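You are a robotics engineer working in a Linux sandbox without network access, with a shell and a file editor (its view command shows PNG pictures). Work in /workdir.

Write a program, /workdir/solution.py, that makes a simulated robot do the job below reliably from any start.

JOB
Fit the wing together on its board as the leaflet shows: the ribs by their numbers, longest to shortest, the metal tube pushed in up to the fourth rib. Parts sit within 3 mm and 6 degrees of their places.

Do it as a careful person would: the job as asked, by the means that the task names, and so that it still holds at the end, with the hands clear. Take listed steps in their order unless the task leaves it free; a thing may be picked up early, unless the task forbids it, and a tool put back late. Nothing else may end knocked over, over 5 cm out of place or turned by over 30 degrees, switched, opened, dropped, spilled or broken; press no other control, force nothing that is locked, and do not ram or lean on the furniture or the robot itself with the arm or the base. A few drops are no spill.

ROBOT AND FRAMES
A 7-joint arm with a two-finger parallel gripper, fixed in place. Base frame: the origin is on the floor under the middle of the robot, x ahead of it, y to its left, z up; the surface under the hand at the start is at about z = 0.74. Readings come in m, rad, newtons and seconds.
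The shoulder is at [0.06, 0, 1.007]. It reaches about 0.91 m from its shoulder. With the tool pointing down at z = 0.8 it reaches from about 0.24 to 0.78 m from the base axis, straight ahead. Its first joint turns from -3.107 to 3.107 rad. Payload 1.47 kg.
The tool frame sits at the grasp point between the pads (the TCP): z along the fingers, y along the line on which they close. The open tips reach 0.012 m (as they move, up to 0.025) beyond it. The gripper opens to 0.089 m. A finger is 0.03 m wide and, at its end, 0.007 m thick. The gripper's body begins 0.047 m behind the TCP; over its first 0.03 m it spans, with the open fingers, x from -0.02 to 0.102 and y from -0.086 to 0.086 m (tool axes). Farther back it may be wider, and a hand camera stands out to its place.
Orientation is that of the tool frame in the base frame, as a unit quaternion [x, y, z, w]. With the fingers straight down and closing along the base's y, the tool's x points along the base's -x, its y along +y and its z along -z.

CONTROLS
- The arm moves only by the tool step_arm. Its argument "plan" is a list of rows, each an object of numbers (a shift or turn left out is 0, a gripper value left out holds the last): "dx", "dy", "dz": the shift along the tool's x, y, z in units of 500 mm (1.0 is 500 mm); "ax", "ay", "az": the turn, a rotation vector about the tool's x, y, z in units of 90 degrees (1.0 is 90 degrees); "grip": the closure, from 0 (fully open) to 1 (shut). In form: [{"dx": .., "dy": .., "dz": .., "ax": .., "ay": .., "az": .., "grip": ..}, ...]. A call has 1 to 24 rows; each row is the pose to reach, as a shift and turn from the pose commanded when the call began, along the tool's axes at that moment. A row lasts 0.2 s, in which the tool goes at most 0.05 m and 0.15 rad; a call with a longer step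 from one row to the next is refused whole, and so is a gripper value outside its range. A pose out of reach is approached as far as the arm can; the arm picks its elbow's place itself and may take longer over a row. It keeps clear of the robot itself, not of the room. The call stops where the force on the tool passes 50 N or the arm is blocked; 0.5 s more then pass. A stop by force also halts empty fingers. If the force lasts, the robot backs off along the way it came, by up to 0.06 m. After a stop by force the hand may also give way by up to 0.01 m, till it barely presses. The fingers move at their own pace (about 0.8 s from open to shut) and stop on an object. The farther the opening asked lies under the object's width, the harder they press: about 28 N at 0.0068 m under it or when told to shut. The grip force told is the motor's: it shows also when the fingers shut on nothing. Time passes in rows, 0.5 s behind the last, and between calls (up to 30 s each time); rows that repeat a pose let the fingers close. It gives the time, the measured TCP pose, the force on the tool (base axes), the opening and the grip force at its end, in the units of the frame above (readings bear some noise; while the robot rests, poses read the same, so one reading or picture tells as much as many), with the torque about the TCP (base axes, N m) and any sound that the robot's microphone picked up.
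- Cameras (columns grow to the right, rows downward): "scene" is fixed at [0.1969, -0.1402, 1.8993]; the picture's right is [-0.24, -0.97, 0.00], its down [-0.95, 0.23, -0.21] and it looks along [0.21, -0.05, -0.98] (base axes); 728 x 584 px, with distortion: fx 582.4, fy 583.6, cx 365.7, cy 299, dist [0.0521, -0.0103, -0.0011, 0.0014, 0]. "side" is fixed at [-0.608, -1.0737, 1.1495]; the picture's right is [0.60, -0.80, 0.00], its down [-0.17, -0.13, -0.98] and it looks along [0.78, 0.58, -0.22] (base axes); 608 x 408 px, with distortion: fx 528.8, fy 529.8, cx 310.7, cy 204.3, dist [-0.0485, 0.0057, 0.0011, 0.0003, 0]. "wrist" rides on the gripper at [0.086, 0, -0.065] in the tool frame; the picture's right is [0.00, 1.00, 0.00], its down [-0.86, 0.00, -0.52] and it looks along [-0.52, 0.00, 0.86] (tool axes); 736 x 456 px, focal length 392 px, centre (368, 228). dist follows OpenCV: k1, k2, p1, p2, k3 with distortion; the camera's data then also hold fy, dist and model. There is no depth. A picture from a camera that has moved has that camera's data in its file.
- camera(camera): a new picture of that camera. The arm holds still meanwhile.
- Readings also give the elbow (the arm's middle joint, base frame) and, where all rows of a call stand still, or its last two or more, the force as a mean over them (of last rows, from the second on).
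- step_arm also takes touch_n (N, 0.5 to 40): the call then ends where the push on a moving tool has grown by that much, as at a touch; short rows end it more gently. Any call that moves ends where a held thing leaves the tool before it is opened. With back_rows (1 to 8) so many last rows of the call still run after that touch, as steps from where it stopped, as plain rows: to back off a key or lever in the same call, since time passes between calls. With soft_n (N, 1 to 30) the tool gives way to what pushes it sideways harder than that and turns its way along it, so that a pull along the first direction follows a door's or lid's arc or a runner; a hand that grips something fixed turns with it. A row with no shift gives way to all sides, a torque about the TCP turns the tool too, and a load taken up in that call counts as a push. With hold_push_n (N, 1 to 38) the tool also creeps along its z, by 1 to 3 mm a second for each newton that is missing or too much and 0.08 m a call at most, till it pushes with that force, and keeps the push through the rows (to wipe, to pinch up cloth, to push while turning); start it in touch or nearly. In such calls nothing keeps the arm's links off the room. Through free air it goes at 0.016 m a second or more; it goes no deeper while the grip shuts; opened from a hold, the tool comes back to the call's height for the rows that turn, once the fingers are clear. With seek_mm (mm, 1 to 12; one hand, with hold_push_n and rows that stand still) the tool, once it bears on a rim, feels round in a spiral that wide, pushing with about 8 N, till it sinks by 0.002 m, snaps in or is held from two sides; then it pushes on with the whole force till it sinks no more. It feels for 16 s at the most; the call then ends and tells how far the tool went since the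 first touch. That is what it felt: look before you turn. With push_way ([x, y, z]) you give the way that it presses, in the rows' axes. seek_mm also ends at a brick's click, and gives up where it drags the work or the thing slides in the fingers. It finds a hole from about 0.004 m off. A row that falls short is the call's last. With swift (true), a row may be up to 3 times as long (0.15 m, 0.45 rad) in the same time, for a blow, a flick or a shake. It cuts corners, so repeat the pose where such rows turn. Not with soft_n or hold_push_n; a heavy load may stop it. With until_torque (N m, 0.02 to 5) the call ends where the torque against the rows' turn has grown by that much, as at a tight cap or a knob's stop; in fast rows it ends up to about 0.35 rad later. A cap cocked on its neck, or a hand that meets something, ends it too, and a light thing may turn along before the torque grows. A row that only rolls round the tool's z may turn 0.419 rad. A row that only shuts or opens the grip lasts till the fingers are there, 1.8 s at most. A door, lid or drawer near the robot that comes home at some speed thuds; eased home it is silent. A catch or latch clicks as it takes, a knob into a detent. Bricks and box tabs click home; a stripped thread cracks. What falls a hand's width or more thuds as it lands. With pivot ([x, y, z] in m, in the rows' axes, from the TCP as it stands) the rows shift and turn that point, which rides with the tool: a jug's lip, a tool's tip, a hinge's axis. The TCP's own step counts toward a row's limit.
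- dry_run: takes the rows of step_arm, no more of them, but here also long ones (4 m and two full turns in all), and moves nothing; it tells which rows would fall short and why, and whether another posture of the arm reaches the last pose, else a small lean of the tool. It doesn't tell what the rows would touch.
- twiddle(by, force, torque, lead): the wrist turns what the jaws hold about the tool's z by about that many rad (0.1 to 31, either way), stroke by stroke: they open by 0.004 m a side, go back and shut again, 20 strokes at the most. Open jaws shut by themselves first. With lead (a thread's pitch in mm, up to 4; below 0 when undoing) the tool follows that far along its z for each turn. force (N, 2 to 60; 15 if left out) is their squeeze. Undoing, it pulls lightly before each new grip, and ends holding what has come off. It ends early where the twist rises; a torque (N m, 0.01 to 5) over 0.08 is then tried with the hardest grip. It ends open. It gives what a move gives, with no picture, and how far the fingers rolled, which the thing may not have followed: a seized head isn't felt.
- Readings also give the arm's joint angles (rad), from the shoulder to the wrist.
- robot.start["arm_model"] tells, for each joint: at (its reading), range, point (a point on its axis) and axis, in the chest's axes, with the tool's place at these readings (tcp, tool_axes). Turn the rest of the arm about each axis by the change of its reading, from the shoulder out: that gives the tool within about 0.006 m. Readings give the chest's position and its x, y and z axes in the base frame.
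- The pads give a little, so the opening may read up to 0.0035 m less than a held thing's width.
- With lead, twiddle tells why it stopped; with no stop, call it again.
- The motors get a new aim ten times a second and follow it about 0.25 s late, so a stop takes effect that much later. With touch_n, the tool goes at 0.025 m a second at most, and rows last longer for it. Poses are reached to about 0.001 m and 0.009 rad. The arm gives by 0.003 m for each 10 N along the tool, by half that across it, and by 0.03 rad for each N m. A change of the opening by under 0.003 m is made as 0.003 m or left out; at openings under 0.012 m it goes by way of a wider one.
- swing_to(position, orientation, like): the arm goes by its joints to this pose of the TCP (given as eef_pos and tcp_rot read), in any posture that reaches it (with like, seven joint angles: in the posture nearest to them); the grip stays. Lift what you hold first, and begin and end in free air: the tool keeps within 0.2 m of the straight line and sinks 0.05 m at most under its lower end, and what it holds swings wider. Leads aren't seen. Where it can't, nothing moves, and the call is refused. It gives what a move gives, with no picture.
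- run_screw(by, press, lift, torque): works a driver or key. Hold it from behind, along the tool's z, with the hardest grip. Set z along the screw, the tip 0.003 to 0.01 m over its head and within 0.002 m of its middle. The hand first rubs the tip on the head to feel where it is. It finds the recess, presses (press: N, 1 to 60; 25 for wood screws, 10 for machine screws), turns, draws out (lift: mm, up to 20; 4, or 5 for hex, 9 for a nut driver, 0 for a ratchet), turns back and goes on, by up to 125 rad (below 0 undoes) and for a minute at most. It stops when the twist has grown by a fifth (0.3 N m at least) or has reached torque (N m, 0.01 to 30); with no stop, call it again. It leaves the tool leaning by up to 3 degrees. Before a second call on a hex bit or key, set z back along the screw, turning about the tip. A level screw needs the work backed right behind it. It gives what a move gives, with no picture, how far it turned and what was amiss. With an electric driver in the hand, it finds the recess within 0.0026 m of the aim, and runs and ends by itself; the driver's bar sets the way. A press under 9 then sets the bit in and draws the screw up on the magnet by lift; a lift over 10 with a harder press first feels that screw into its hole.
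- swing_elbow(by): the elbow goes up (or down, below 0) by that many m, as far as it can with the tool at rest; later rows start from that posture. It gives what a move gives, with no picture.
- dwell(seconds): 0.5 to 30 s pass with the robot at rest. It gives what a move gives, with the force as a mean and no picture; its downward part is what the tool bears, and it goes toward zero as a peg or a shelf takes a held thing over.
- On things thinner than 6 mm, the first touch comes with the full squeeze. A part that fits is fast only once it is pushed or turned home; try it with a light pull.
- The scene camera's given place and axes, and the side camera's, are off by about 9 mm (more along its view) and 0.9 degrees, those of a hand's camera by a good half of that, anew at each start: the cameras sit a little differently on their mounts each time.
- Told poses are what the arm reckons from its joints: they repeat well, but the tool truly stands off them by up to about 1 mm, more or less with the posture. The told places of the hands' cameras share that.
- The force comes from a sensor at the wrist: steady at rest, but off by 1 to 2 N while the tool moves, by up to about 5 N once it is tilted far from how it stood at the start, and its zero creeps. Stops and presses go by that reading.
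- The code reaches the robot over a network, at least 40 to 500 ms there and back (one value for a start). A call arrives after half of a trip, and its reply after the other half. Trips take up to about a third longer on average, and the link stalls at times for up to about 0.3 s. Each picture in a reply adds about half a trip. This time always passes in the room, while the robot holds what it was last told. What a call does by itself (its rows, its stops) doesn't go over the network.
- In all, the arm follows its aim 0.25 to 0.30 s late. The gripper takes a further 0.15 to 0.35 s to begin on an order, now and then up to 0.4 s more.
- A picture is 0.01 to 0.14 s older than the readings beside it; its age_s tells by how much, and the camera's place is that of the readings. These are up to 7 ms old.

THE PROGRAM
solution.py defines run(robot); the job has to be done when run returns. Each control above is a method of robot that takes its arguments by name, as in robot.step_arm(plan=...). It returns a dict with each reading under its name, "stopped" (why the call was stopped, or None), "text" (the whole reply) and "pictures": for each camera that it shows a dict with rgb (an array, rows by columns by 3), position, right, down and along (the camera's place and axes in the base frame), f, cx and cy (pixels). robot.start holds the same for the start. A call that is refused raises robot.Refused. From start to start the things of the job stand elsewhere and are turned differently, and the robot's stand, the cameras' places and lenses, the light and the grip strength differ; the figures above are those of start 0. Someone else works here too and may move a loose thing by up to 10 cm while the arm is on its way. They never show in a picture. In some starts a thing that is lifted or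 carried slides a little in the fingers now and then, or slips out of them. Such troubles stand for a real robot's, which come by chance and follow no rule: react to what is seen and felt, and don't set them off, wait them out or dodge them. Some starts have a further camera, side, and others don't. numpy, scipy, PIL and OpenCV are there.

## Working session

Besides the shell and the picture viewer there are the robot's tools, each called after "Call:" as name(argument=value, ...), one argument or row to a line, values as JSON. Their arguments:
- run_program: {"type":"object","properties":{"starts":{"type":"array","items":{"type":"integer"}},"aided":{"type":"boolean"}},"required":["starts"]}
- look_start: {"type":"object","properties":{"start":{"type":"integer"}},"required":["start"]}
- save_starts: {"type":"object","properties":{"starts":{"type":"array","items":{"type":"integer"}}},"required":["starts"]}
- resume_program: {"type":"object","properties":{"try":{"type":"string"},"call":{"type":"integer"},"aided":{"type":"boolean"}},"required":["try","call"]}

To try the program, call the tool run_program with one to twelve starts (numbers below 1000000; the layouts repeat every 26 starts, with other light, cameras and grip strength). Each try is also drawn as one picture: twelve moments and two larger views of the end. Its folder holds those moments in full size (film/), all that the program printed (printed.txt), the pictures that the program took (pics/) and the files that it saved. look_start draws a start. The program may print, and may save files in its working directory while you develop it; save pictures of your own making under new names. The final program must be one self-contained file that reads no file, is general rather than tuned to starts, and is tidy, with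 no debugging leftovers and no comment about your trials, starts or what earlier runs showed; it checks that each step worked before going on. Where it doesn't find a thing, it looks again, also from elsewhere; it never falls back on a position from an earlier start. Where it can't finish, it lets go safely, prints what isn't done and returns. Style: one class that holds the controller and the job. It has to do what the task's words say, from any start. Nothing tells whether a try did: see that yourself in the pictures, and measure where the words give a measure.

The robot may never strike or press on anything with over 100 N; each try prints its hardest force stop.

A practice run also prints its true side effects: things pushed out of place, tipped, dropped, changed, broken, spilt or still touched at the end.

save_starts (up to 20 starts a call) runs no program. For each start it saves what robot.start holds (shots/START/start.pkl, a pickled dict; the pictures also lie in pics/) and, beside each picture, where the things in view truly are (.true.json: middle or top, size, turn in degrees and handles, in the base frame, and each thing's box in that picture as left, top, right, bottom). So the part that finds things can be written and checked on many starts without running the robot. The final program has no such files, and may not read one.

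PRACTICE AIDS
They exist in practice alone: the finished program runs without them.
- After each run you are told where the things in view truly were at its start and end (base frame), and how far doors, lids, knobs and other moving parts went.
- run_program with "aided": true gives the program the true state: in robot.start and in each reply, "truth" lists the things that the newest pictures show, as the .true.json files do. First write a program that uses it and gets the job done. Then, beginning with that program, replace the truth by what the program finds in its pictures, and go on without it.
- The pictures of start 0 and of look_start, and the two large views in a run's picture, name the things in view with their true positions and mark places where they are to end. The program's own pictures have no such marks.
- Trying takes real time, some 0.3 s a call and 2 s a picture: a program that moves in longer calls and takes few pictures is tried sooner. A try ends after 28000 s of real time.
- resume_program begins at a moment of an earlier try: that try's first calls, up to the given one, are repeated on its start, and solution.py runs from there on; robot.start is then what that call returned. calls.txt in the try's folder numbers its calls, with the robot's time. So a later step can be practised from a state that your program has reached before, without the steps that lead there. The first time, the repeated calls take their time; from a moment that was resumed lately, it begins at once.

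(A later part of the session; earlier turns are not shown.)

```bash
cd /workdir && sed -n 1,330p src/d_robot.py
```

```text
# ---------------------------------------------------------------- the job

def require(condition, trouble):
    if not condition:
        raise RuntimeError(trouble)


class WingBuilder:
    """Moves the arm, looks through the hand's camera and fits the parts."""

    def __init__(self, robot):
        self.robot = robot
        self.reply = robot.start
        self.aim = self.measured()
        self.parts = make_parts()
        self.blocks = jig_blocks(self.parts)
        self.jig = joined(self.blocks)
        self.lines = plan_lines()
        self.sheet = prism([(-210, -117.5), (210, -117.5), (210, 117.5), (-210, 117.5)], 2, -0.01, 0, 5)
        self.slab = moved(prism(box_outline(235, 20), 0, -210, 210, 50), pose(z=-20))
        self.gains = None           # white balance
        self.mount = np.eye(4)      # the camera's true pose, seen from its told pose
        self.board = None           # the board's latest pose
        self.bench = None           # the board's first pose, round which things are laid out
        self.rack = None            # the pose of the ribs' rack
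        self.rest_z = REST_Z        # height of the strips' rest, as the arm reckons it
        self.held = None            # pose of the part in the fingers, in the tool's frame

    # ------------------------------------------------------------ the arm

    def measured(self):
        matrix = np.eye(4)
        matrix[:3, :3] = Rotation.from_quat(self.reply['tcp_rot']).as_matrix()
        matrix[:3, 3] = np.array(self.reply['eef_pos']) * 1000
        return matrix

    def opening(self):
        return self.reply['opening'] * 1000

    def follow(self, poses, opening=None, **options):
        """Runs through the poses, one a row; returns whether the last was reached."""
        for first in range(0, len(poses), 24):
            batch = poses[first:first + 24]
            rows = []
            for target in batch:
                step = untwist(inverse(self.aim) @ target) / ([500] * 3 + [500 * np.pi] * 3)
                rows.append(dict(zip(('dx', 'dy', 'dz', 'ax', 'ay', 'az'), map(float, step))))
                if opening is not None:
                    rows[-1]['grip'] = float(np.clip(1 - opening / FULL_OPENING, 0, 1))
            self.reply = self.robot.step_arm(plan=rows, **options)
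            self.trace(batch[-1], options)  #DEV
            here = self.measured()
            if 'lies on the row' in self.reply['text']:
                self.aim = nearest_on_path([self.aim] + batch, here[:3, 3])
                return False
            if self.reply['stopped'] or 'out of reach' in self.reply['text']:
                self.aim = here
                return False
            self.aim = batch[-1]
        return True

    def move(self, *targets, opening=None, stride=45.0, **options):
        return self.follow(trail(self.aim, targets, stride), opening, **options)

    def set_opening(self, opening):
        self.follow([self.aim], opening)

    def swing(self, target):
        """Goes by the joints into the elbow-up posture, which also makes the commanded pose known exactly."""
        bearing = bearing_of(target[:3, 3])
        like = [bearing, -0.2, 0, 2.0, 0, 1.3, wrap(bearing - heading_of(target))]
        try:
            self.reply = self.robot.swing_to(position=list(target[:3, 3] / 1000), like=list(map(float, like)),
                                             orientation=list(Rotation.from_matrix(target[:3, :3]).as_quat()))
        except self.robot.Refused as error:
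            self.note('swing refused', error)  #DEV
            return False
        self.trace(target, 'swing')  #DEV
        self.aim = self.measured() if self.reply['stopped'] else target
        return not self.reply['stopped']

    def unwind(self):
        """Takes up the elbow-up posture in the free air before the shoulder."""
        self.swing(pose(*SHOULDER[:2], 1030, bearing_of(self.aim[:3, 3])) @ hand((340, 0, 0), 0))

    def hazard(self, tool, load=()):
        """A cost for a pose that strains the arm or brings hand or load near the leaflet or the arm's foot."""
        points = apply(tool, np.vstack([HAND, *load]))
        depth = 130 - np.linalg.norm(points[:, :2] - SHOULDER[:2], axis=1).min()
        if self.bench is not None:
            u, v, z = apply(inverse(self.bench), points).T
            depth = max(depth, np.min([270 - abs(u), v - 220 - 0.25 * z, 260 - z], 0).max())
        return 3 * strain(tool) + max(0.0, depth) / 3

    def easiest(self, options):
        """Of pairs of a cost and a pose, the pose for which cost and hazard are least."""
        return min(options, key=lambda option: option[0] + self.hazard(option[1]))[1]

    def route(self, target, height, load=(), stride=45):
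        """Poses up to a height and across to above the target, drawn back from the leaflet where need be."""
        start, end = (raised(tool, max(0.0, height - tool[2, 3])) for tool in (self.aim, target))
        back = np.zeros(3) if self.bench is None else -self.bench[:3, 1]
        options = []
        for first, second in product((0, 70, 140), repeat=2):
            poses = trail(self.aim, [start, shifted(start, first * back), shifted(end, second * back), end], stride)
            options.append(((first + second) / 70 + stride / 45 * sum(self.hazard(tool, load) for tool in poses), poses))
        return min(options, key=lambda option: option[0])[1]

    def travel(self, target, opening=None):
        """Brings the empty hand to a pose; returns whether it got there."""
        if self.aim[2, 3] < 830:
            self.move(raised(self.aim, 835 - self.aim[2, 3]))
        for _ in range(2):
            poses = self.route(target, CRUISE_Z)
            if not self.follow(poses, opening):
                self.move(raised(self.aim, 40))
            if np.linalg.norm(self.aim[:3, 3] - poses[-1][:3, 3]) < 150:
                self.swing(poses[-1])
                return self.aim is target or self.move(target)
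            self.unwind()
        return False

    # ------------------------------------------------------------ the camera

    def view_of(self, picture):
        if self.gains is None:
            self.gains = white_balance(picture['rgb'])
        gains = np.ones(3, np.float32) if self.gains is None else self.gains
        view = make_view(picture, self.measured()[:3, 3], self.opening(), gains)
        view.camera = view.camera @ self.mount
        view.seen = inverse(view.camera)
        view.free = view.board = view.clear = unhidden(view, self.mount)
        if self.board is not None:
            view.board = paint(view, self.sheet, view.seen @ self.board)
            slab, margin = paint(view, self.slab, view.seen @ self.board), np.ones((5, 5), np.uint8)
            view.clear = view.free & (cv2.dilate(slab, margin) <= cv2.erode(view.board, margin))
        return view

    def photo(self):
        self.reply = self.robot.dwell(seconds=0.5)
        picture = self.robot.camera(camera='wrist')['pictures']['wrist']
        self.keep(picture)  #DEV
        return self.view_of(picture)

    def look(self, tool, opening=FULL_OPENING):
        self.travel(tool, opening)
        return self.photo()

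    def look_down(self, point, distance):
        """A view of a point from above."""
        return self.look(self.easiest([
            (2 * abs(lean - CAMERA_TILT) + abs(turn), viewpoint(point, distance, bearing_of(point) + turn, lean))
            for lean in (0.2, 0.35, CAMERA_TILT, 0.7, 0.9) for turn in (0, 0.4, -0.4)]))

    def look_across(self, part, place):
        """A view of a strip's whole length, from the side."""
        middle, distance = apply(place, (0, 0, part.height / 2)), 150 + part.length / 4
        return self.look(self.easiest([
            (cost + 0.2 * abs(wrap(heading - heading_of(self.aim))), viewpoint(middle, distance, heading, lean))
            for heading in heading_of(place) + np.array([0.5, -0.5]) * np.pi
            for cost, lean in ((0, -0.1), (0.3, 0.05), (0.8, 0.2), (1.5, 1.05))]))

    # ------------------------------------------------------------ the board

    def board_marks(self, view, relation, reach):
        marks = line_marks(view, self.lines, relation, reach), outline_marks(view, self.jig, 'block', relation, reach)
        return [np.vstack(pair) for pair in zip(*marks)]

    def spot_board(self):
        """The board's rough pose and a view of it; looks round the table if it is not in sight."""
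        if self.bench is None:
            view = self.photo()
            self.unwind()
        else:
            view = self.look_down(self.bench[:3, 3], 400)
        for bearing in (None, 0.35, -0.3, 0.9, -0.9, 0.0, 1.5, -1.5):
            if bearing is not None:
                point = apply(pose(*SHOULDER[:2], BOARD_Z, bearing), (400, 0, 0))
                view = self.look(viewpoint(point, 420, bearing, 0.3))
            rough = match_blocks(view, self.blocks)
            if rough is not None:
                view = self.look(viewpoint(rough[:3, 3], 330, heading_of(rough) + np.pi / 2, 0.3))
                rough = match_blocks(view, self.blocks)
            if rough is not None:
                return rough, view
        raise RuntimeError('the board is nowhere to be seen')

    def find_board(self):
        """Finds the board; the first time, more views of it also tell how the camera sits on the hand."""
        first = self.bench is None
        rough, view = self.spot_board()
        views = [view]
        stations = ((-90, 190, 1, 0), (90, 170, 1, 0.1), (-110, 170, 0, 0), (110, 170, 0, 0), (120, 190, 2, 0), (-100, 170, 2, 0))
        for u, distance, turn, lean in stations if first else stations[:2]:
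            tool = viewpoint(apply(rough, (u, 0, 0)), distance, heading_of(rough) + turn * np.pi / 2, lean)
            require(self.travel(tool, FULL_OPENING), 'the hand does not get round the board')
            views.append(self.photo())

        def board_at(values):
            return rough @ twist([*values[6:9], 0, 0, values[9]])

        spreads = [10, 10, 10, 15, 15, 15] if first else [0.01] * 6
        values, count = adjust(views, lambda x: [inverse(view.camera @ twist(x[:6])) @ board_at(x) for view in views],
                               self.board_marks, spreads + [10, 10, 0.3, 20], (30, 20, 12, 6, 3, 2))
        self.note('calibrated', values.round(2), count)  #DEV
        require(count > (2500 if first else 300), 'the views of the board do not agree')
        self.mount, self.board = self.mount @ twist(values[:6]), board_at(values)
        self.bench = self.board if first else self.bench

    def board_in(self, view):
        """The board's pose as this view shows it, free of the arm's own errors; the board slides easily."""
        values, count = adjust([view], lambda x: [view.seen @ self.board @ twist(x)], self.board_marks,
                               [1, 1, 0.2, 0.5, 0.5, 2], (6, 3, 2))
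        board = self.board @ twist(values)
        count += len(outline_marks(view, self.sheet, 'sheet', view.seen @ board, 2)[0])
        self.note('board', values.round(2), count)  #DEV
        if count < 25:
            self.board = None
            raise RuntimeError('the board is not where it was')
        if count > 200:
            self.board = self.board @ twist(values * [1, 1, 0, 0, 0, 1])
        return board

    # ------------------------------------------------------------ finding the parts

    def locate(self, part):
        """Looks over the table until the part is found; returns the posture in which it lies."""
        side = -1 if part.kind in ('rib', 'tip') else 1
        points = [apply(self.bench, (side * u, v, -20)) for u, v in LOOKOUTS]
        if part.last_seen is None:
            ways = [self.survey_rack, self.search] if part.kind == 'rib' else [self.survey]
        else:
            points.insert(0, np.r_[part.last_seen, TABLE_Z])
            ways = [self.search, self.survey_rack] if part.kind == 'rib' else [self.search]
        for point in points:
            wide = self.look_down(point, 430)
            for way in ways:
                found = way(part, wide)
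                if found:
                    return found
        raise RuntimeError('it is nowhere to be seen')

    def surfaces(self, place):
        """The heights at which a part may lie at this place."""
        u, v, _ = apply(inverse(self.board), place[:3, 3])
        return [BOARD_Z] if abs(u) < 210 and abs(v) < 118 else [self.rest_z, self.rest_z + TABLE_Z - REST_Z]

    def guess(self, postures, wide):
        """Rough poses of the things in a wide view that may be a part in one of these postures, the likeliest first."""
        layers, bars, guesses = materials(wide), [], []
        taken = [(self.board @ other.place, other.length, 14) for other in self.parts if other.fitted]
        for material, length, width in sorted({(posture.material, *bar_size(posture)) for posture in postures}):
            racked = [(self.rack, 230, 60)] if material == 'rib' and length < 200 and self.rack is not None else []
            bars += [bar for bar in find_bars(wide, layers[material], length, width, 756, 0.35)[:8] if not any(
                overlap(bar, length, *other) for other in taken + racked + [(other, length, 14) for other in bars])]
        for bar in bars:
            scores = []
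            for posture in postures:
                place, _ = fit(posture, raised(bar, -3 - posture.height / 2), [wide], [6, 4, 3, 0.1, 15, 20])
                score = likeness(wide, layers[posture.material], posture.shape, place)
                scores.append(score + (score > 0.4 and right_wood(posture, wide, place)))
            if max(scores) > 0.4:
                guesses.append((max(scores), bar))
        self.note('guesses', [(round(float(score), 2), bar[:2, 3].round()) for score, bar in guesses])  #DEV
        return [bar for _, bar in sorted(guesses, key=lambda guess: -guess[0])]

    def close_look(self, part, bar):
        return self.look_down(bar[:3, 3], 220) if part.kind == 'tip' else self.look_across(part, raised(bar, -7))

    def survey(self, part, wide):
        """Looks closely at each thing that may be the part, lying as it was laid out; returns it, or None."""
        for bar in self.guess([part], wide):
            close, surfaces = self.close_look(part, bar), self.surfaces(bar)
            place = measure(part, bar, [wide, close], surfaces[-1:] if part.kind == 'tip' else surfaces)
            score = likeness(close, materials(close)['rib' if part.kind == 'edge' else part.kind], part.shape, place)
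            self.note('measured', part.name, 0, show(place), round(score, 2), right_wood(part, close, place))  #DEV
            if score > {'edge': 0.72, 'carbon': 0.4}.get(part.kind, 0.5) and right_wood(part, close, place):
                part.pose = upright(part, place)
                if part.kind == 'edge' and abs(place[2, 3] - REST_Z) < 5 and part.pose[2, 0] == 0:
                    self.rest_z = place[2, 3]
                return part
        return None

    def search(self, part, wide):
        """As survey, for a part that may lie anyhow; returns the posture in which it is found, or None."""
        alike = [other for other in self.parts if not other.fitted and other.pose is None
                 and (other.kind == part.kind or {other.kind, part.kind} == {'spar', 'edge'})]
        for bar in self.guess([part, *part.fallen], wide):
            close, surfaces = self.close_look(part, bar), self.surfaces(bar)
            above = self.look_down(bar[:3, 3], 250)
            found, place, share = identify(alike, bar, [above, close], surfaces + [surfaces[0] + 14])
            self.note('identified', found.name, round(np.degrees(found.roll)), show(place), round(share, 2))  #DEV
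            if found.name == part.name and share > 0.4:
                found = as_gripped(part, found, place)
                found.crowding = crowding(above, found, found.pose, self.board)
                return found
        return None

    def survey_rack(self, part, wide):
        """Finds the rack in a wide view and reads which rib stands where; returns the posture of this one, or None."""
        ribs = [rib for rib in self.parts if rib.kind == 'rib']
        for rack in find_bars(wide, materials(wide)['rib'], 212, 100, RACK_Z, 0.6)[:1]:
            rack = aligned(rack, pose(yaw=bearing_of(rack[:3, 3]) - np.pi / 2))
            views = [self.look(self.easiest([
                (2 * abs(lean - CAMERA_TILT), viewpoint(apply(rack, (x, -40, 0)), 260, heading_of(rack) + np.pi / 2, lean))
                for lean in (0.35, CAMERA_TILT, 0.7)])) for x in (-30, 30)]
            rack, layers = fit_rack(views, rack)
            if self.rack is None:
                for rib, place in read_rack(views, layers, rack, ribs):
                    self.note('in rack', rib.name, show(place))  #DEV
                    rib.pose, self.rack = place, aligned(rack, place @ pose(yaw=-np.pi / 2))
                return part if part.pose is not None else None
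            rack, others = aligned(rack, self.rack), [rib for rib in ribs if rib.pose is not None]
            for rib in others:
                rib.pose = rack @ inverse(self.rack) @ rib.pose
            self.rack, place = rack, find_stray(views, layers, rack, part, others)
            if place is not None:
                gap = min([abs(apply(inverse(place), rib.pose[:3, 3])[1]) for rib in others] + [26])
                shift = apply(inverse(rack), place[:3, 3])[1]
                self.note('stray', show(place), round(gap, 1), round(shift, 1))  #DEV
                found = part if gap > 17 and abs(shift) < 25 and len(part.blocked) < 2 else posture_of(part, 0.0)
                found.pose = upright(found, place)
                found.crowding = {} if found is part else crowding(views[0], found, found.pose, self.board)
                return found
        return None

    # ------------------------------------------------------------ taking a part
```

```bash
cd /workdir && sed -n 331,640p src/d_robot.py; cat src/x_dev.py
```

```text
    def goal(self, part, spot):
        """Where a part is to go; a strip that is laid crosswise gets the end with the fingers toward the robot."""
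        return self.board @ part.place @ pose(yaw=np.pi * (part.crosswise and spot < 0))

    def plan_grip(self, part):
        """The tool's pose in the part's frame, its pose for taking it, and the width that it closes on."""
        on_table = part.pose[2, 3] < RACK_Z - 1.5 and part.kind != 'rib'
        rolls = (0, 0.05, 0.1) + ((0.2, 0.3) if on_table or part.kind == 'tube' else ())
        if part.width > 20:
            rolls = (0,)
        leans = (0, 0.17, 0.35, 0.5, 0.65) if part.kind == 'rib' else (0, 0.17, -0.15, 0.35, -0.3)
        ways = (0, np.pi) if part.kind in ('carbon', 'tube') else (0,)
        options = []
        for spot, turn, lean in product(part.spots, (0, np.pi), leans):
            middle, width, tips = section(part, spot)
            corner = 15 * abs(np.sin(lean))
            tips = max(tips, corner - 3) if part.kind == 'tube' else tips + corner - (corner > 5) * (tips > 3) * 2
            grip = hand((spot, middle, tips), turn, lean) @ pose(z=-fingertip(width))
            cost = part.spots[spot] + 4 * abs(lean) + (lean < 0) + self.hazard(self.goal(part, spot) @ grip)
            cost += 1.5 * (part.kind == 'rib' and turn > 0) + 0.5 * (40 < abs(spot) < 86 and not on_table)
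            for way, roll, sign in product(ways, rolls, (1, -1)):
                place = part.pose @ pose(yaw=way)
                tool = place @ pose(z=max(tips, 0) + 3 * roll) @ pose(roll=sign * roll) @ pose(z=-max(tips, 0)) @ grip
                room = 15 * part.crowding.get(-spot if way else spot, 0)
                room += 3 * sum(np.linalg.norm(tool[:2, 3] - point) < 16 for point in part.blocked)
                options.append((cost + 12 * roll + room + self.hazard(tool), grip, tool, place, width))
        cost, grip, tool, part.pose, width = min(options, key=lambda option: option[0])
        self.note('grip', round(cost, 2), show(grip), show(tool), round(width, 1))  #DEV
        return grip, inverse(part.pose) @ tool, width

    def holding(self, width=None):
        """Whether the fingers hold something, or something of this width."""
        return (self.reply['grasp_force'] > 10 and self.opening() > 2.5
                and (width is None or -3 < self.opening() - width < 1.5))

    def pick(self, part):
        """Checks the part's pose from just above it, grips it and lifts it."""
        grip, reach, width = self.plan_grip(part)
        point = apply(part.pose, (0 if part.kind == 'rib' else grip[0, 3], 0, part.height))
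        view = self.look(aimed(part.pose @ reach, point, 160), width + (8 if part.roll else 10))
        ends = 3 if part.kind in ('rib', 'tip') else 0.01
        place, count = fit(part, part.pose, [view], [ends, 3, ends / 2, 0.01, 0.01, 20])
        self.note('hover', untwist(inverse(part.pose) @ place).round(1), count)  #DEV
        part.pose = None
        require(count >= 15, 'it is no longer where it was seen')
        tool = place @ reach
        require(self.move(place @ pose(z=28) @ reach), 'the hand did not get to it')
        self.move(tool, stride=4, touch_n=5)
        short = self.measured()[2, 3] - tool[2, 3]
        if short < 3:
            self.set_opening(0)
        if short >= 3 or not self.holding(None if part.roll else width):
            part.blocked.append(tool[:2, 3])
            raise RuntimeError('the fingers did not get round it')
        slip = untwist(reach @ inverse(self.measured()) @ place)
        self.held = inverse(grip) @ twist(slip * [1, 0, 1, 0, 1, 0])
        self.lift(part, place, view)

    def lift(self, part, place, view):
        """Lifts the held part; a strip whose rest comes along is set down again and peeled off, one end first."""
        start = self.aim
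        self.move(raised(start, 30), stride=8)
        for side in (1, -1, None):
            require(self.holding(), 'it slipped out of the fingers')
            if part.length < 300 or not clings(view, self.photo(), place, 30):
                return
            require(side, 'it is wedged in its rest')
            self.move(start, stride=4, touch_n=4)
            pivot = place @ pose(inverse(self.held)[0, 3] + 70 * side)
            self.move(*[pivot @ pose(pitch=side * angle) @ inverse(pivot) @ start for angle in np.linspace(0.01, 0.08, 8)])
            self.move(raised(self.aim, 10), raised(start, 30), stride=3)

    def stand_up(self, fallen, part):
        """Points the hand upward and lets a fallen part tip over onto the lower pad; returns the posture then held."""
        if abs(inverse(self.held)[0, 3] - part.balance) > 12 or abs(np.sin(fallen.roll)) < 0.99 or not self.holding(fallen.width):
            return fallen
        side, bearing = np.sign(fallen.roll), bearing_of(self.board[:3, 3])
        start = pose(*SHOULDER[:2], 880, bearing) @ pose(280, yaw=side * np.pi / 2)
        self.carry(fallen, start)

        def tilt(degrees):
            return self.follow([start @ pose(z=272, roll=-side * angle) @ pose(z=-272) @ inverse(self.held)
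                                for angle in np.radians(degrees)])

        require(tilt(np.arange(6, 97, 6)), 'it could not be stood up')
        balance = 90 + np.degrees(np.arctan2(fallen.height, fallen.width))
        for peak in (balance + 3, balance + 6):
            self.set_opening(np.hypot(fallen.width, fallen.height) + 3)
            tilt(96 + (peak - 96) * np.array([0.3, 0.6, 0.85, 1, 1, 1, 0.7, 0.3, 0]))
            self.set_opening(0)
            self.photo()  #DEV
            self.note('tipped', round(peak), round(self.opening(), 1))  #DEV
            if not self.holding(fallen.width):
                break
        tilt(np.arange(90, -1, -6))
        if not self.holding(part.width):
            return fallen
        self.held = self.held @ pose(z=fallen.height)
        return part

    # ------------------------------------------------------------ fitting a part

    def carry(self, part, place):
        """Brings the part that is held to a pose, gently and close over the work."""
        tool = place @ inverse(self.held)
        load = [apply(self.held, np.outer(np.linspace(-0.5, 0.5, 7), (part.length, 0, 0)))]
        height = BOARD_Z + (24 if part.kind in ('spar', 'edge') else 35) + tool[2, 3] - place[2, 3]
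        poses = self.route(tool, height, load, 30)
        arrived = self.follow(poses + path(poses[-1], tool, 20))
        require(self.holding(), 'it slipped out of the fingers')
        require(arrived, 'the hand did not get to the board')

    def sight(self, part):
        """Measures the board and the held part in one picture; returns the tool's pose that fits the part."""
        view = self.photo()
        require(self.holding(), 'it slipped out of the fingers')
        board = self.board_in(view)
        ends = 2 if part.kind in ('rib', 'tip') else 0.01
        place, count = fit(part, view.tool @ self.held, [view], [ends, 0.5, 0.01, 0.01, 0.01, 3])
        self.note('in hand', untwist(inverse(view.tool @ self.held) @ place).round(2), count)  #DEV
        if count > 25:
            self.held = inverse(view.tool) @ place
        return board @ part.place @ inverse(self.held)

    def lower(self, tool):
        """Goes down from above a pose until something is touched; returns by how much the hand stays above it."""
        self.move(raised(self.aim, max(0.0, tool[2, 3] + 17 - self.aim[2, 3])), raised(tool, 17), stride=10)
        self.move(raised(tool, -3), stride=1.5, touch_n=5)
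        self.note('lowered', untwist(inverse(tool) @ self.measured()).round(1))  #DEV
        return self.measured()[2, 3] - tool[2, 3]

    def seat(self, part, feel):
        """Sets the held part into its place; with feel, tries along its length where it stays high."""
        self.carry(part, raised(self.board @ part.place, 24))
        tool = self.sight(part)
        along = (self.board @ part.place)[:3, 0]
        enough = {'spar': 1.6, 'edge': 2.8, 'rib': 4.5, 'carbon': 6, 'tip': 12.5}[part.kind]
        heights = {}
        for shift in (0, 1.2, -1.2, 2.6, -2.6):
            heights[shift] = self.lower(shifted(tool, shift * along))
            require(self.holding(), 'it slipped out of the fingers')
            if heights[shift] < enough or not feel:
                break
        else:
            self.lower(shifted(tool, min(heights, key=lambda shift: heights[shift] + 0.3 * abs(shift)) * along))
        self.let_go()

    def turn_over(self, fallen):
        """Lays a fallen strip across the spars, its held end rolled so far that it tips onto its underside."""
        spot = inverse(self.held)[0, 3]
        level = self.goal(fallen, spot)
        place = level @ resting(fallen.body, -TIPPING * np.sign(fallen.roll) * (abs(spot) > 100))
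        self.carry(fallen, raised(level, 32))
        require(self.move(raised(place, 26) @ inverse(self.held)), 'the hand did not get to the board')
        self.photo()  #DEV
        self.move(place @ inverse(self.held), stride=2, touch_n=2)
        self.set_opening(self.opening() + 9)
        self.held = None
        self.move(self.aim @ pose(z=-25), stride=4)

    def let_go(self):
        self.set_opening(np.clip(self.opening() + 8, 12, FULL_OPENING))
        self.held = None
        self.move(raised(self.aim, 45), stride=12)

    def press(self, part, point):
        """Pushes the part down with the shut fingers; returns by how much its top then stands too high."""
        top = self.board @ part.place @ pose(*point)
        tool = self.easiest([(0.1 * abs(wrap(heading_of(top) + turn - heading_of(self.aim))),
                              top @ hand((0, 0, fingertip(0)), turn)) for turn in (0, np.pi)])
        self.follow(self.route(raised(tool, 30), tool[2, 3] + 30), 0)
        self.set_opening(0)
        self.move(raised(tool, 15))
        self.move(raised(tool, -3), stride=1.5, touch_n=8)
        height = self.measured()[2, 3] - tool[2, 3]
        self.note('pressed', round(height, 1))  #DEV
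        self.move(raised(tool, 45), stride=12)
        return height

    def thread(self, part):
        """Feeds the held tube through the ribs' holes as far as the fingers can go, slowly where it meets a rib."""
        def tool_at(back):
            return self.board @ part.place @ pose(-back, side, up + 0.4) @ inverse(self.held)

        last = 64 + inverse(self.held)[0, 3]
        legs = [(face + step, stride) for face in (132, 88, 44) for step, stride in ((4, 2.5), (-5, 0.5))]
        legs = [leg for leg in legs if leg[0] > last] + [(last, 0.7)]
        self.carry(part, self.board @ part.place @ pose(-140, 0, 15))
        for side, up in ((0, 0), (0, 1.4), (0, -1.4), (1.2, 0.7), (-1.2, 0.7), (1.2, -0.7), (-1.2, -0.7), (0, 2.8), (0, -2.8)):
            self.move(tool_at(140), stride=6)
            all(self.move(tool_at(back), stride=stride, touch_n=2) for back, stride in legs)
            self.note('poked', side, up, apply(inverse(self.board @ part.place), (self.measured() @ self.held)[:3, 3]).round(1))  #DEV
            require(self.holding(), 'it slipped out of the fingers')
            if np.linalg.norm((self.measured() - tool_at(last))[:3, 3]) < 4:
                return self.let_go()
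            self.move(tool_at(140), stride=5)
        raise RuntimeError('it does not go through the holes')

    def push_home(self, part, force):
        """Pushes the tube in with the shut fingers; returns whether it comes to a stop where it should."""
        self.board_in(self.look_down((self.board @ part.place)[:3, 3], 240))
        end = self.board @ part.place @ pose(-part.length / 2 - 15, 0, -3)
        tool = self.easiest([(0.1 * abs(wrap(heading_of(end) + turn - heading_of(self.aim))),
                              end @ hand((0, 0, fingertip(0)), turn)) for turn in (0, np.pi)])
        along = end[:3, 0]
        self.travel(raised(shifted(tool, -62 * along), 30), 0)
        self.set_opening(0)
        self.move(shifted(tool, -62 * along), stride=4, touch_n=4)
        if self.move(shifted(tool, -4 * along), stride=2.5, touch_n=force):
            self.move(shifted(tool, 4 * along), stride=0.4, touch_n=force)
        short = (tool[:3, 3] - self.measured()[:3, 3]) @ along
        self.note('pushed', round(short, 1))  #DEV
        self.move(shifted(self.aim, -6 * along))
        self.move(raised(self.aim, 50), stride=12)
        return abs(short) < 2.2

    def inspect(self, part):
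        """Whether a picture shows the part in its place."""
        home = self.board @ part.place
        if part.length > 300:
            view = self.look_across(part, home)
        elif part.kind == 'rib':
            view = self.look(self.easiest([(0.5 * turn, viewpoint(apply(home, (0, -70, 10)), 170, heading_of(home) + turn, 0.1))
                                           for turn in (0, np.pi)]))
        else:
            view = self.look_down(home[:3, 3], 200)
        home = self.board_in(view) @ part.place
        if part.kind == 'tip':
            guesses, spreads = [home], [3, 3, 1, 0.01, 0.01, 20]
        elif part.kind == 'carbon':
            guesses, spreads = [home], [3, 0.3, 3, 0.01, 20, 3]
        else:
            guesses, spreads = [home, home @ pose(yaw=np.pi)][:1 + (part.kind == 'spar')], [0.05, 0.3, 3, 0.01, 20, 3]
        place, count = max((fit(part, guess, [view], spreads) for guess in guesses), key=lambda option: option[1])
        error = np.linalg.norm(apply(place, part.body.corners) - apply(home, part.body.corners), axis=1).max()
        self.note('inspected', part.name, untwist(inverse(home) @ place).round(1), count, round(error, 1))  #DEV
        return count > 40 and error < 2.2 and (part.kind != 'carbon' or ends_show(view, part, place))

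    def install(self, part):
        """One attempt at a part, from finding it to checking it in its place."""
        found = self.locate(part) if part.pose is None else part
        self.pick(found)
        if part.kind == 'tube':
            self.thread(part)
            require(any(self.push_home(part, force) for force in (2, 3, 5)), 'it did not go home')
            return
        if found.crosswise:
            self.turn_over(found)
            raise RuntimeError('it had fallen over and is laid down again')
        held = self.stand_up(found, part) if found.roll else found
        self.seat(held, feel=found is part)
        require(not held.roll, 'it still lies on its side')
        if part.kind == 'tip':
            self.press(part, (8, -3, part.height))
        require(self.inspect(part), 'it does not sit in its place')

    # ------------------------------------------------------------ the whole job

    def free_hand(self):
        """Lets go after a trouble; a part that is still held is first set down."""
        if self.held is not None and self.holding():
            self.move(raised(self.aim, TABLE_Z + 20 - self.aim[2, 3]), stride=3, touch_n=4)
        self.let_go()

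    def complete(self, part):
        """Tries until the part is in its place."""
        for _ in range(ATTEMPTS):
            self.note('=====', part.name)  #DEV
            try:
                if self.board is None:
                    self.find_board()
                self.install(part)
                part.fitted = True
                return
            except (RuntimeError, self.robot.Refused) as trouble:
                print(f'{part.name}: {trouble}')
                self.trouble(part, trouble)  #DEV
                part.last_seen = self.aim[:2, 3]
                self.free_hand()
        raise RuntimeError(f'the {part.name} could not be fitted')

    def review(self):
        """Looks again at the parts that later ones can jolt out of place, and fits those anew that have moved."""
        for part in self.parts:
            if part.fitted and part.kind in ('edge', 'carbon', 'tip') and not self.inspect(part):
                print(f'{part.name}: it has left its place')
                part.fitted, part.last_seen = False, (self.board @ part.place)[:2, 3]
                if part.kind == 'edge':
                    part.spots = {44 * bay: abs(bay) / 4 for bay in range(-2, 3)}
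                self.complete(part)

    def work(self):
        try:
            for part in self.parts:
                self.complete(part)
                if part.name in ('rib 8', 'tube'):
                    self.review()
        except (RuntimeError, self.robot.Refused) as trouble:
            print(f'Stopped: {trouble}.')
        self.move(raised(self.aim, max(0.0, 950 - self.aim[2, 3])), opening=FULL_OPENING)
        missing = [part.name for part in self.parts if not part.fitted]
        print('Not done: ' + ', '.join(missing) if missing else 'The wing is assembled.')


import pickle, time, traceback, zlib, base64
np.set_printoptions(suppress=True, linewidth=220, precision=2)


def show(m):
    return f"{m[:3, 3].round(1)} ypr{np.degrees(Rotation.from_matrix(m[:3, :3]).as_euler('ZYX')).round(1)}"


class Enough(Exception):
    pass


class Dev(WingBuilder):
    shots = 0
    troubles = 0
    log = None
    drops = {}

    def out(self, *a):
        if self.log is None:
            self.log = open('log.txt', 'w')
        print(*a, file=self.log, flush=True)

    def note(self, *a):
        self.out(f"[{self.reply['time_s']:.0f}]", *a)

    def trouble(self, part, trouble):
        self.note('TROUBLE', part.name, trouble)
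        self.troubles += 1
        if self.troubles >= LIMIT:
            self.robot.camera(camera='scene')
            raise Enough('dev limit')

    def trace(self, target, options):
        r = self.reply
        e = untwist(inverse(target) @ self.measured())
        t = r['text'].split('\n')
        extra = [l for l in t if not any(l.startswith(k) for k in ('time_s', 'eef_pos', 'tcp_rot', 'ft_force', 'moment', 'opening', 'grasp_force', 'joint angles', 'elbow', 'chest', 'joints allow', 'mean force'))]
        self.out(f"   ~{r['time_s']:.1f} at {target[:3, 3].round(1)} h{np.degrees(heading_of(target)):.0f} e{e.round(1)} F{r['ft_force']} M{r['moment']} o{r['opening'] * 1000:.1f} g{r['grasp_force']} {options or ''} {' | '.join(extra)[:260]}")

    def keep(self, picture):
        self.shots += 1
        v = make_view(picture, self.measured()[:3, 3], 0, 1)
        self.out(f"   #pic {self.shots} e{untwist(inverse(self.aim) @ v.tool).round(1)} j{self.reply['joint angles']}")
        pickle.dump(dict(picture=picture, position=self.measured()[:3, 3], aim=self.aim, opening=self.opening(), mount=self.mount, board=self.board, gains=self.gains, held=self.held,
                         parts=[(p.name, p.pose, p.fitted) for p in self.parts], time=self.reply['time_s'], rest_z=self.rest_z, rack=self.rack), open(f'p{self.shots}.pkl', 'wb'))

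    def carry(self, part, place):
        if part.name in self.drops:
            share = self.drops.pop(part.name)
            tool = place @ inverse(self.held)
            poses = self.route(tool, BOARD_Z + (24 if part.kind in ('spar', 'edge') else 35) + tool[2, 3] - place[2, 3], (), 30)
            n = max(1, int(len(poses) * share) - 2)
            self.follow(poses[:n])
            self.follow(poses[n:n + 3] or [self.aim], part.width + 14)
            self.set_opening(0)
            self.note('DROPPED', part.name, share)
            raise RuntimeError('dropped on purpose')
        super().carry(part, place)


LIMIT = 5
STATE = None
DROPS = None
EXPERIMENT = None


def run(robot):
    try:
        d = Dev(robot)
        if STATE:
            s = pickle.loads(base64.b64decode(STATE))
            d.mount, d.board, d.bench, d.gains, d.rest_z = s['mount'], s['board'], s['board'], s['gains'], s.get('rest_z', REST_Z)
            d.rack = s.get('rack')
            todo = []
            for p, (_, at, fitted) in zip(d.parts, s['parts']):
                p.fitted = fitted
                if not fitted:
                    todo.append(p)
                    p.pose = at if len(todo) > 1 else None
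            todo[0].last_seen = d.aim[:2, 3]
            install = d.install
            def some(part):
                if part.fitted:
                    return
                if part.name not in [p.name for p in todo[:s["count"]]]:
                    raise Enough('enough')
                install(part)
            d.install = some
        if DROPS:
            rng = np.random.default_rng(zlib.crc32(repr(robot.start['eef_pos']).encode()))
            d.drops = {name: round(float(rng.uniform(0.05, 0.95)), 2) for name in DROPS(rng)}
            print('drops', d.drops)
        EXPERIMENT(d) if EXPERIMENT else d.work()
    except Enough as e:
        print(e)
    except Exception:
        traceback.print_exc()
```

```bash
cd /workdir && cat lg.py off2.py t28.py; ls runs | tail -30
```

```text
import sys,re
# lg.py run t0 t1 [v]
run,t0,t1=sys.argv[1],float(sys.argv[2]),float(sys.argv[3]); verbose=len(sys.argv)>4; t=0; pic=0
for l in open(f'/workdir/runs/{run}/log.txt'):
    m=re.match(r'\[(\d+)\]|   ~([\d.]+)',l)
    if m: t=float(m.group(1) or m.group(2))
    if '#pic' in l: pic=l.split()[1]
    if t0<=t<=t1:
        l=re.sub(r' +',' ',l.rstrip()).replace('[ ','[').replace('array','').replace("stopped in row",'STOP').replace('the force on the tool changed by as much as was asked; the commanded pose now lies on the row','touch').replace("{'touch_n': ",'{')
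        if l.startswith(' #'): continue
        if l.startswith(' ~'):
            if verbose: print(re.sub(r' M\[[^\]]*\]','',l)[:200])
        else: print(l[:170],f'p{pic}')
import pickle,numpy as np,cv2,time,glob,os,json
np.set_printoptions(suppress=True, linewidth=220, precision=2)
exec(''.join(open(f'/workdir/src/{n}.py').read() for n in ('a_geometry','b_vision','c_find')))
def raw(run,n): return pickle.load(open(f'/workdir/runs/{run}/p{n}.pkl','rb'))
def tile(ims,cols,name,scale=1):
    h,w=ims[0].shape[:2]; rows=(len(ims)+cols-1)//cols
    out=np.zeros((rows*h,cols*w,3),np.uint8)
    for i,im in enumerate(ims): out[i//cols*h:i//cols*h+im.shape[0],i%cols*w:i%cols*w+im.shape[1]]=im[:h,:w] if im.ndim==3 else im[:h,:w,None]
    if scale!=1: out=cv2.resize(out,None,fx=scale,fy=scale,interpolation=cv2.INTER_AREA)
    cv2.imwrite(f'/workdir/v/{name}.png',out[...,::-1])
def pics(run,ns,name,cols=2,scale=1):
    ims=[]
    for n in ns:
        im=np.array(raw(run,n)['picture']['rgb']).copy(); cv2.putText(im,str(n),(10,30),0,1,(255,0,0),2); ims.append(im)
    tile(ims,cols,name,scale)
PARTS=make_parts(); SHEET=prism(box_outline(235,.1),0,-210,210,50)
SLAB=prism([(-117.5,-20),(117.5,-20),(117.5,0),(-117.5,0)],0,-210,210,50)
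STARTS=[0,1,4,5,8,13,20,21,22,24,32,16]
def load(run,n,ref=None):
    r=raw(run,n); q=r if ref is None else raw(run,ref)
    v=make_view(r['picture'],r['position'],r['opening'],q['gains']); v.free=unhidden(v,q['mount']); v.camera=v.camera@q['mount']; v.seen=inverse(v.camera)
    v.board=paint(v,SHEET,v.seen@q['board']); v.B=q['board']; v.clear=v.free&~(cv2.dilate(paint(v,SLAB,v.seen@q['board']),np.ones((5,5),np.uint8))>cv2.erode(v.board,np.ones((5,5),np.uint8))); v.rgb=np.array(r['picture']['rgb']); v.raw=r; v.name=f'{run[4:]}/{n}'
    return v
def truths(run,ns):
    out={}
    for n in ns:
        for t in raw(run,n)['truth'] or []:
            name={'joiner tube':'tube','wing tip block':'tip block'}.get(t['name'],t['name']); yaw=np.radians(t['yaw'])
            if name=='plywood rib': name='rib %d'%round((156-t['size'][1]*1000)/6+1); yaw+=np.pi/2
            if name=='tip block': yaw+=np.pi/2
            h=[p.height for p in PARTS if p.name==name]
            out[name]=pose(t['centre'][0]*1000,t['centre'][1]*1000,t['centre'][2]*1000-(h[0]/2 if h else 0),yaw)
    return out
LINES=plan_lines(); JIG=joined(jig_blocks(PARTS))
RIM=prism([(-210,-117.5),(210,-117.5),(210,117.5),(-210,117.5)],2,-0.01,0,5)
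def picno(run,pat):
    out=[];n=0
    for l in open(f'/workdir/runs/{run}/log.txt'):
        if '#pic' in l: n=int(l.split()[1])
        if pat in l: out.append(n)
    return out
from off2 import *
runs=[os.path.basename(r) for r in sorted(glob.glob('runs/0*_start*')) if r[5:8] in ('012','017','020','025')]
C=PARTS[12]; out=[]
for run in runs:
    n=picno(run,'inspected carbon')
    if not n: continue
    v=load(run,n[0]); home=v.B@C.place
    x=np.arange(-155,155,1.)
    def col(y,z):
        p=project(v,apply(v.seen@home,np.c_[x,y+0*x,z+0*x])); c=cv2.blur(read_image(v,p[None]),(3,1))[0]; r,b=tint_of(c); return r,b,c[:,1]/v.white
    r,b,l=col(0,9); r2,b2,l2=col(-7,9); r3,b3,l3=col(8,0)
    w=r-b; w2=np.r_[r2-b2,r3-b3]; l2=np.r_[l2,l3]; dark=l2<0.55
    out.append((run,n[0]))
    print(run,n[0],'top w',np.percentile(w,[3,50,97]).round(2),'l',np.percentile(l,[3,50,97]).round(2),'r',np.median(r).round(2),'| dark ground',dark.mean().round(2),'w',np.percentile(w2[dark],[3,20,50]).round(2))
pickle.dump(out,open('carbon_pics.pkl','wb'))
018_start9
019_start14
020_start26
020_start27
020_start28
020_start29
020_start44
020_start57
020_start58
020_start59
020_start62
020_start74
020_start75
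020_start76
021_start27
022_start27
023_start16
024_start16
025_start30
025_start31
025_start33
025_start34
025_start35
025_start36
025_start37
025_start38
025_start39
025_start42
025_start57
025_start62
```

```bash
cd /workdir && for s in 30 33; do echo == $s; grep -v '^   ' runs/025_start$s/log.txt | tail -75 | cut -c1-230; done
```

```text
== 30
[823] guesses []
[832] guesses []
[838] guesses []
[844] guesses []
[850] guesses []
[850] TROUBLE tip block it is nowhere to be seen
[853] ===== tip block
[857] guesses []
[866] guesses []
[871] guesses []
[877] guesses []
[884] guesses []
[891] guesses []
[899] guesses []
[906] guesses []
[912] guesses [(1.94, array([539., 236.]))]
[924] identified tip block 0 [537.8 225.9 784.1] ypr[42.3 -1.6  0. ] 0.28
[929] guesses []
[936] guesses []
[936] TROUBLE tip block it is nowhere to be seen
[938] ===== tip block
[942] guesses []
[951] guesses []
[957] guesses []
[964] guesses []
[971] guesses []
[976] guesses []
[983] guesses []
[990] guesses []
[996] guesses [(1.92, array([538., 237.]))]
[1006] identified tip block 0 [553.9 234.2 732.1] ypr[48.6  2.   0.1] 0.3
[1012] guesses []
[1019] guesses []
[1019] TROUBLE tip block it is nowhere to be seen
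[1021] ===== tip block
[1025] guesses []
[1034] guesses []
[1039] guesses []
[1045] guesses []
[1052] guesses []
[1059] guesses []
[1067] guesses []
[1076] guesses []
[1082] guesses [(1.94, array([537., 235.]))]
[1094] identified tip block 0 [537.4 225.6 785.7] ypr[42.  -0.8  0. ] 0.32
[1099] guesses []
[1108] guesses []
[1108] TROUBLE tip block it is nowhere to be seen
[1110] ===== tip block
[1114] guesses []
[1124] guesses []
[1130] guesses []
[1137] guesses []
[1144] guesses []
[1149] guesses []
[1157] guesses []
[1167] guesses []
[1172] guesses [(1.96, array([539., 236.]))]
[1183] identified tip block 0 [554.2 234.7 731.2] ypr[48.7  1.9  0.1] 0.33
[1188] guesses []
[1195] guesses []
[1195] TROUBLE tip block it is nowhere to be seen
[1198] ===== tip block
[1201] guesses []
[1210] guesses []
[1216] guesses []
[1223] guesses []
[1230] guesses []
[1236] guesses []
[1245] guesses []
[1252] guesses []
[1257] guesses []
[1263] guesses []
[1272] guesses []
[1272] TROUBLE tip block it is nowhere to be seen
== 33
[484] guesses [(1.93, array([224., 542.]))]
[499] identified rib 4 0 [224.  541.4 740.3] ypr[49.9  0.  -0. ] 0.74
[499] grip 6.42 [-17.8   0.   33.7] ypr[  0.  -28.6 180. ] [212.6 527.8 774. ] ypr[ 49.9 -28.6 180. ] 4.0
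[505] hover [ 0.3 -0.2 -0.1  0.  -0.  -0.5] 184
[509] TROUBLE rib 4 the fingers did not get round it
[512] ===== rib 4
[519] guesses [(1.94, array([225., 541.]))]
[534] identified rib 4 0 [224.3 541.5 739.8] ypr[49.9 -0.1  0. ] 0.75
[534] grip 6.96 [ 1.   0.  31.6] ypr[  0.   0. 180.] [224.9 542.2 771.4] ypr[ 49.9   0.  180. ] 4.0
[540] hover [ 0.1 -0.1  0.  -0.   0.  -0.5] 187
[544] TROUBLE rib 4 the fingers did not get round it
[548] ===== rib 4
[555] guesses [(1.93, array([225., 542.]))]
[570] identified rib 4 0 [224.  541.5 740.1] ypr[49.8  0.  -0. ] 0.81
[570] grip 9.21 [-17.8   0.   33.7] ypr[  0.  -28.6 180. ] [212.6 527.9 773.8] ypr[ 49.8 -28.6 180. ] 4.0
[576] hover [ 0.3 -0.1 -0.1  0.  -0.  -0.2] 180
[579] TROUBLE rib 4 the fingers did not get round it
[582] ===== rib 4
[588] guesses [(1.93, array([226., 542.]))]
[603] identified rib 4 0 [224.  541.5 740.1] ypr[49.8 -0.   0.1] 0.77
[603] grip 9.96 [ 1.   0.  31.6] ypr[  0.   0. 180.] [224.7 542.2 771.7] ypr[ 49.8   0.  180. ] 4.0
[609] hover [ 0.6 -0.2 -0.1  0.   0.  -0.2] 189
[613] TROUBLE rib 4 the fingers did not get round it
[616] ===== rib 4
[622] guesses [(1.93, array([226., 542.]))]
[638] identified rib 4 0 [224.  541.2 740.2] ypr[49.8 -0.  -0. ] 0.8
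[638] grip 12.42 [-17.8   0.   33.7] ypr[  0.  -28.6 180. ] [212.5 527.6 774. ] ypr[ 49.8 -28.6 180. ] 4.0
[645] hover [ 0.5 -0.1 -0.3  0.  -0.  -1.2] 188
[655] board [ 4.38 -0.03  0.05  0.05  0.15 -2.83] 193
[655] in hand [ 0.17  0.12  0.   -0.   -0.   -0.18] 63
[659] lowered [ 3.5 -0.3 -5.  -0.9  1.7  1.7]
[663] lowered [ 5.3 -0.1 -7.1 -0.6  6.   1.7]
[667] lowered [ 2.   0.1 -1.1  0.3 -0.3  0.1]
[675] board [ 4.3  -0.53  0.2  -0.05 -0.16 -2.15] 278
[675] inspected rib 4 [ 0.  -0.  -0.1 -0.   1.6  0.8] 72 0.2
[675] ===== rib 5
[675] grip 0.0 [ 0.   0.  31.6] ypr[  0.   0. 180.] [126.3 640.7 775.6] ypr[ 50.9   0.  180. ] 4.0
[681] hover [-0.2  0.1  0.1 -0.  -0.  -2.7] 65
[692] board [ 0.09  0.19  0.3  -0.3  -0.09 -0.01] 228
[692] in hand [ 0.39  0.19  0.   -0.   -0.   -0.4 ] 67
[697] lowered [-0.3  0.3 -0.   0.9 -2.4 -1.7]
[704] board [ 0.17 -0.17  0.07 -0.01 -0.03 -0.13] 257
[704] inspected rib 5 [ -0.   -0.1  -0.4  -0.  -10.1   0.1] 50 1.0
[704] ===== rib 6
[704] grip 0.0 [ 0.   0.  31.6] ypr[  0.   0. 180.] [ 85.9 673.3 775.6] ypr[  50.8   -0.  -180. ] 4.0
[712] hover [-0.2 -0.1  0.1 -0.   0.  -0. ] 56
[726] board [ 0.11 -0.2   0.17 -0.19 -0.13  1.34] 238
[726] in hand [ 0.2   0.15  0.   -0.   -0.    0.04] 68
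[730] lowered [ 0.7 -0.1 -0.6  0.1 -0.7  3.5]
[738] board [ 0.08 -0.02  0.12 -0.02 -0.06 -0.21] 257
[738] inspected rib 6 [-0.  -0.   0.1 -0.   0.3 -0.2] 36 0.1
[738] TROUBLE rib 6 it does not sit in its place
[740] ===== rib 6
[746] guesses [(1.78, array([571., 150.])), (1.44, array([625.,   4.])), (1.45, array([708.,  93.]))]
[761] identified rib 6 0 [573.3 153.2 723.1] ypr[-132.8    1.7   -0.1] 0.34
[774] identified rib 6 0 [708.1  87.3 731.4] ypr[137.2   5.2  -0. ] 0.35
[788] identified rib 6 0 [626.2  -5.3 732.7] ypr[-42.9   9.2  -0.1] 0.35
[798] guesses []
[815] guesses []
[836] guesses [(1.56, array([568., 155.])), (1.44, array([558.,  67.]))]
[853] identified rib 6 0 [568.8 148.2 735.1] ypr[47.2  6.5 -0.1] 0.32
[867] identified rib 6 0 [560.9  55.2 736.2] ypr[-43.    7.6  -0.1] 0.33
[890] guesses [(1.5, array([290., 961.])), (1.52, array([ 196., 1023.])), (1.52, array([310., 974.])), (1.52, array([ 206., 1043.]))]
[897] swing refused it found no way there; nothing moved
[913] swing refused it found no way there; nothing moved
[915] identified rib 6 90 [296.4 974.9 759.3] ypr[-34.   -2.2 -63.9] 0.38
[920] swing refused it found no way there; nothing moved
[928] swing refused it found no way there; nothing moved
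[931] identified rib 6 0 [ 203.1 1035.   749.1] ypr[152.4  -0.1  -0. ] 0.37
[937] swing refused it found no way there; nothing moved
[952] swing refused it found no way there; nothing moved
[954] identified rib 6 50 [ 194.4 1017.3  728. ] ypr[-32.8   0.3 -22.5] 0.9
[954] grip 180.89 [77.4  0.9 27.9] ypr[180.  -37.2 180. ] [260.7 977.2 753.1] ypr[151.5 -37.3 172.8] 12.2
[974] hover [0. 0. 0. 0. 0. 0.] 0
[974] TROUBLE rib 6 it is no longer where it was seen
```

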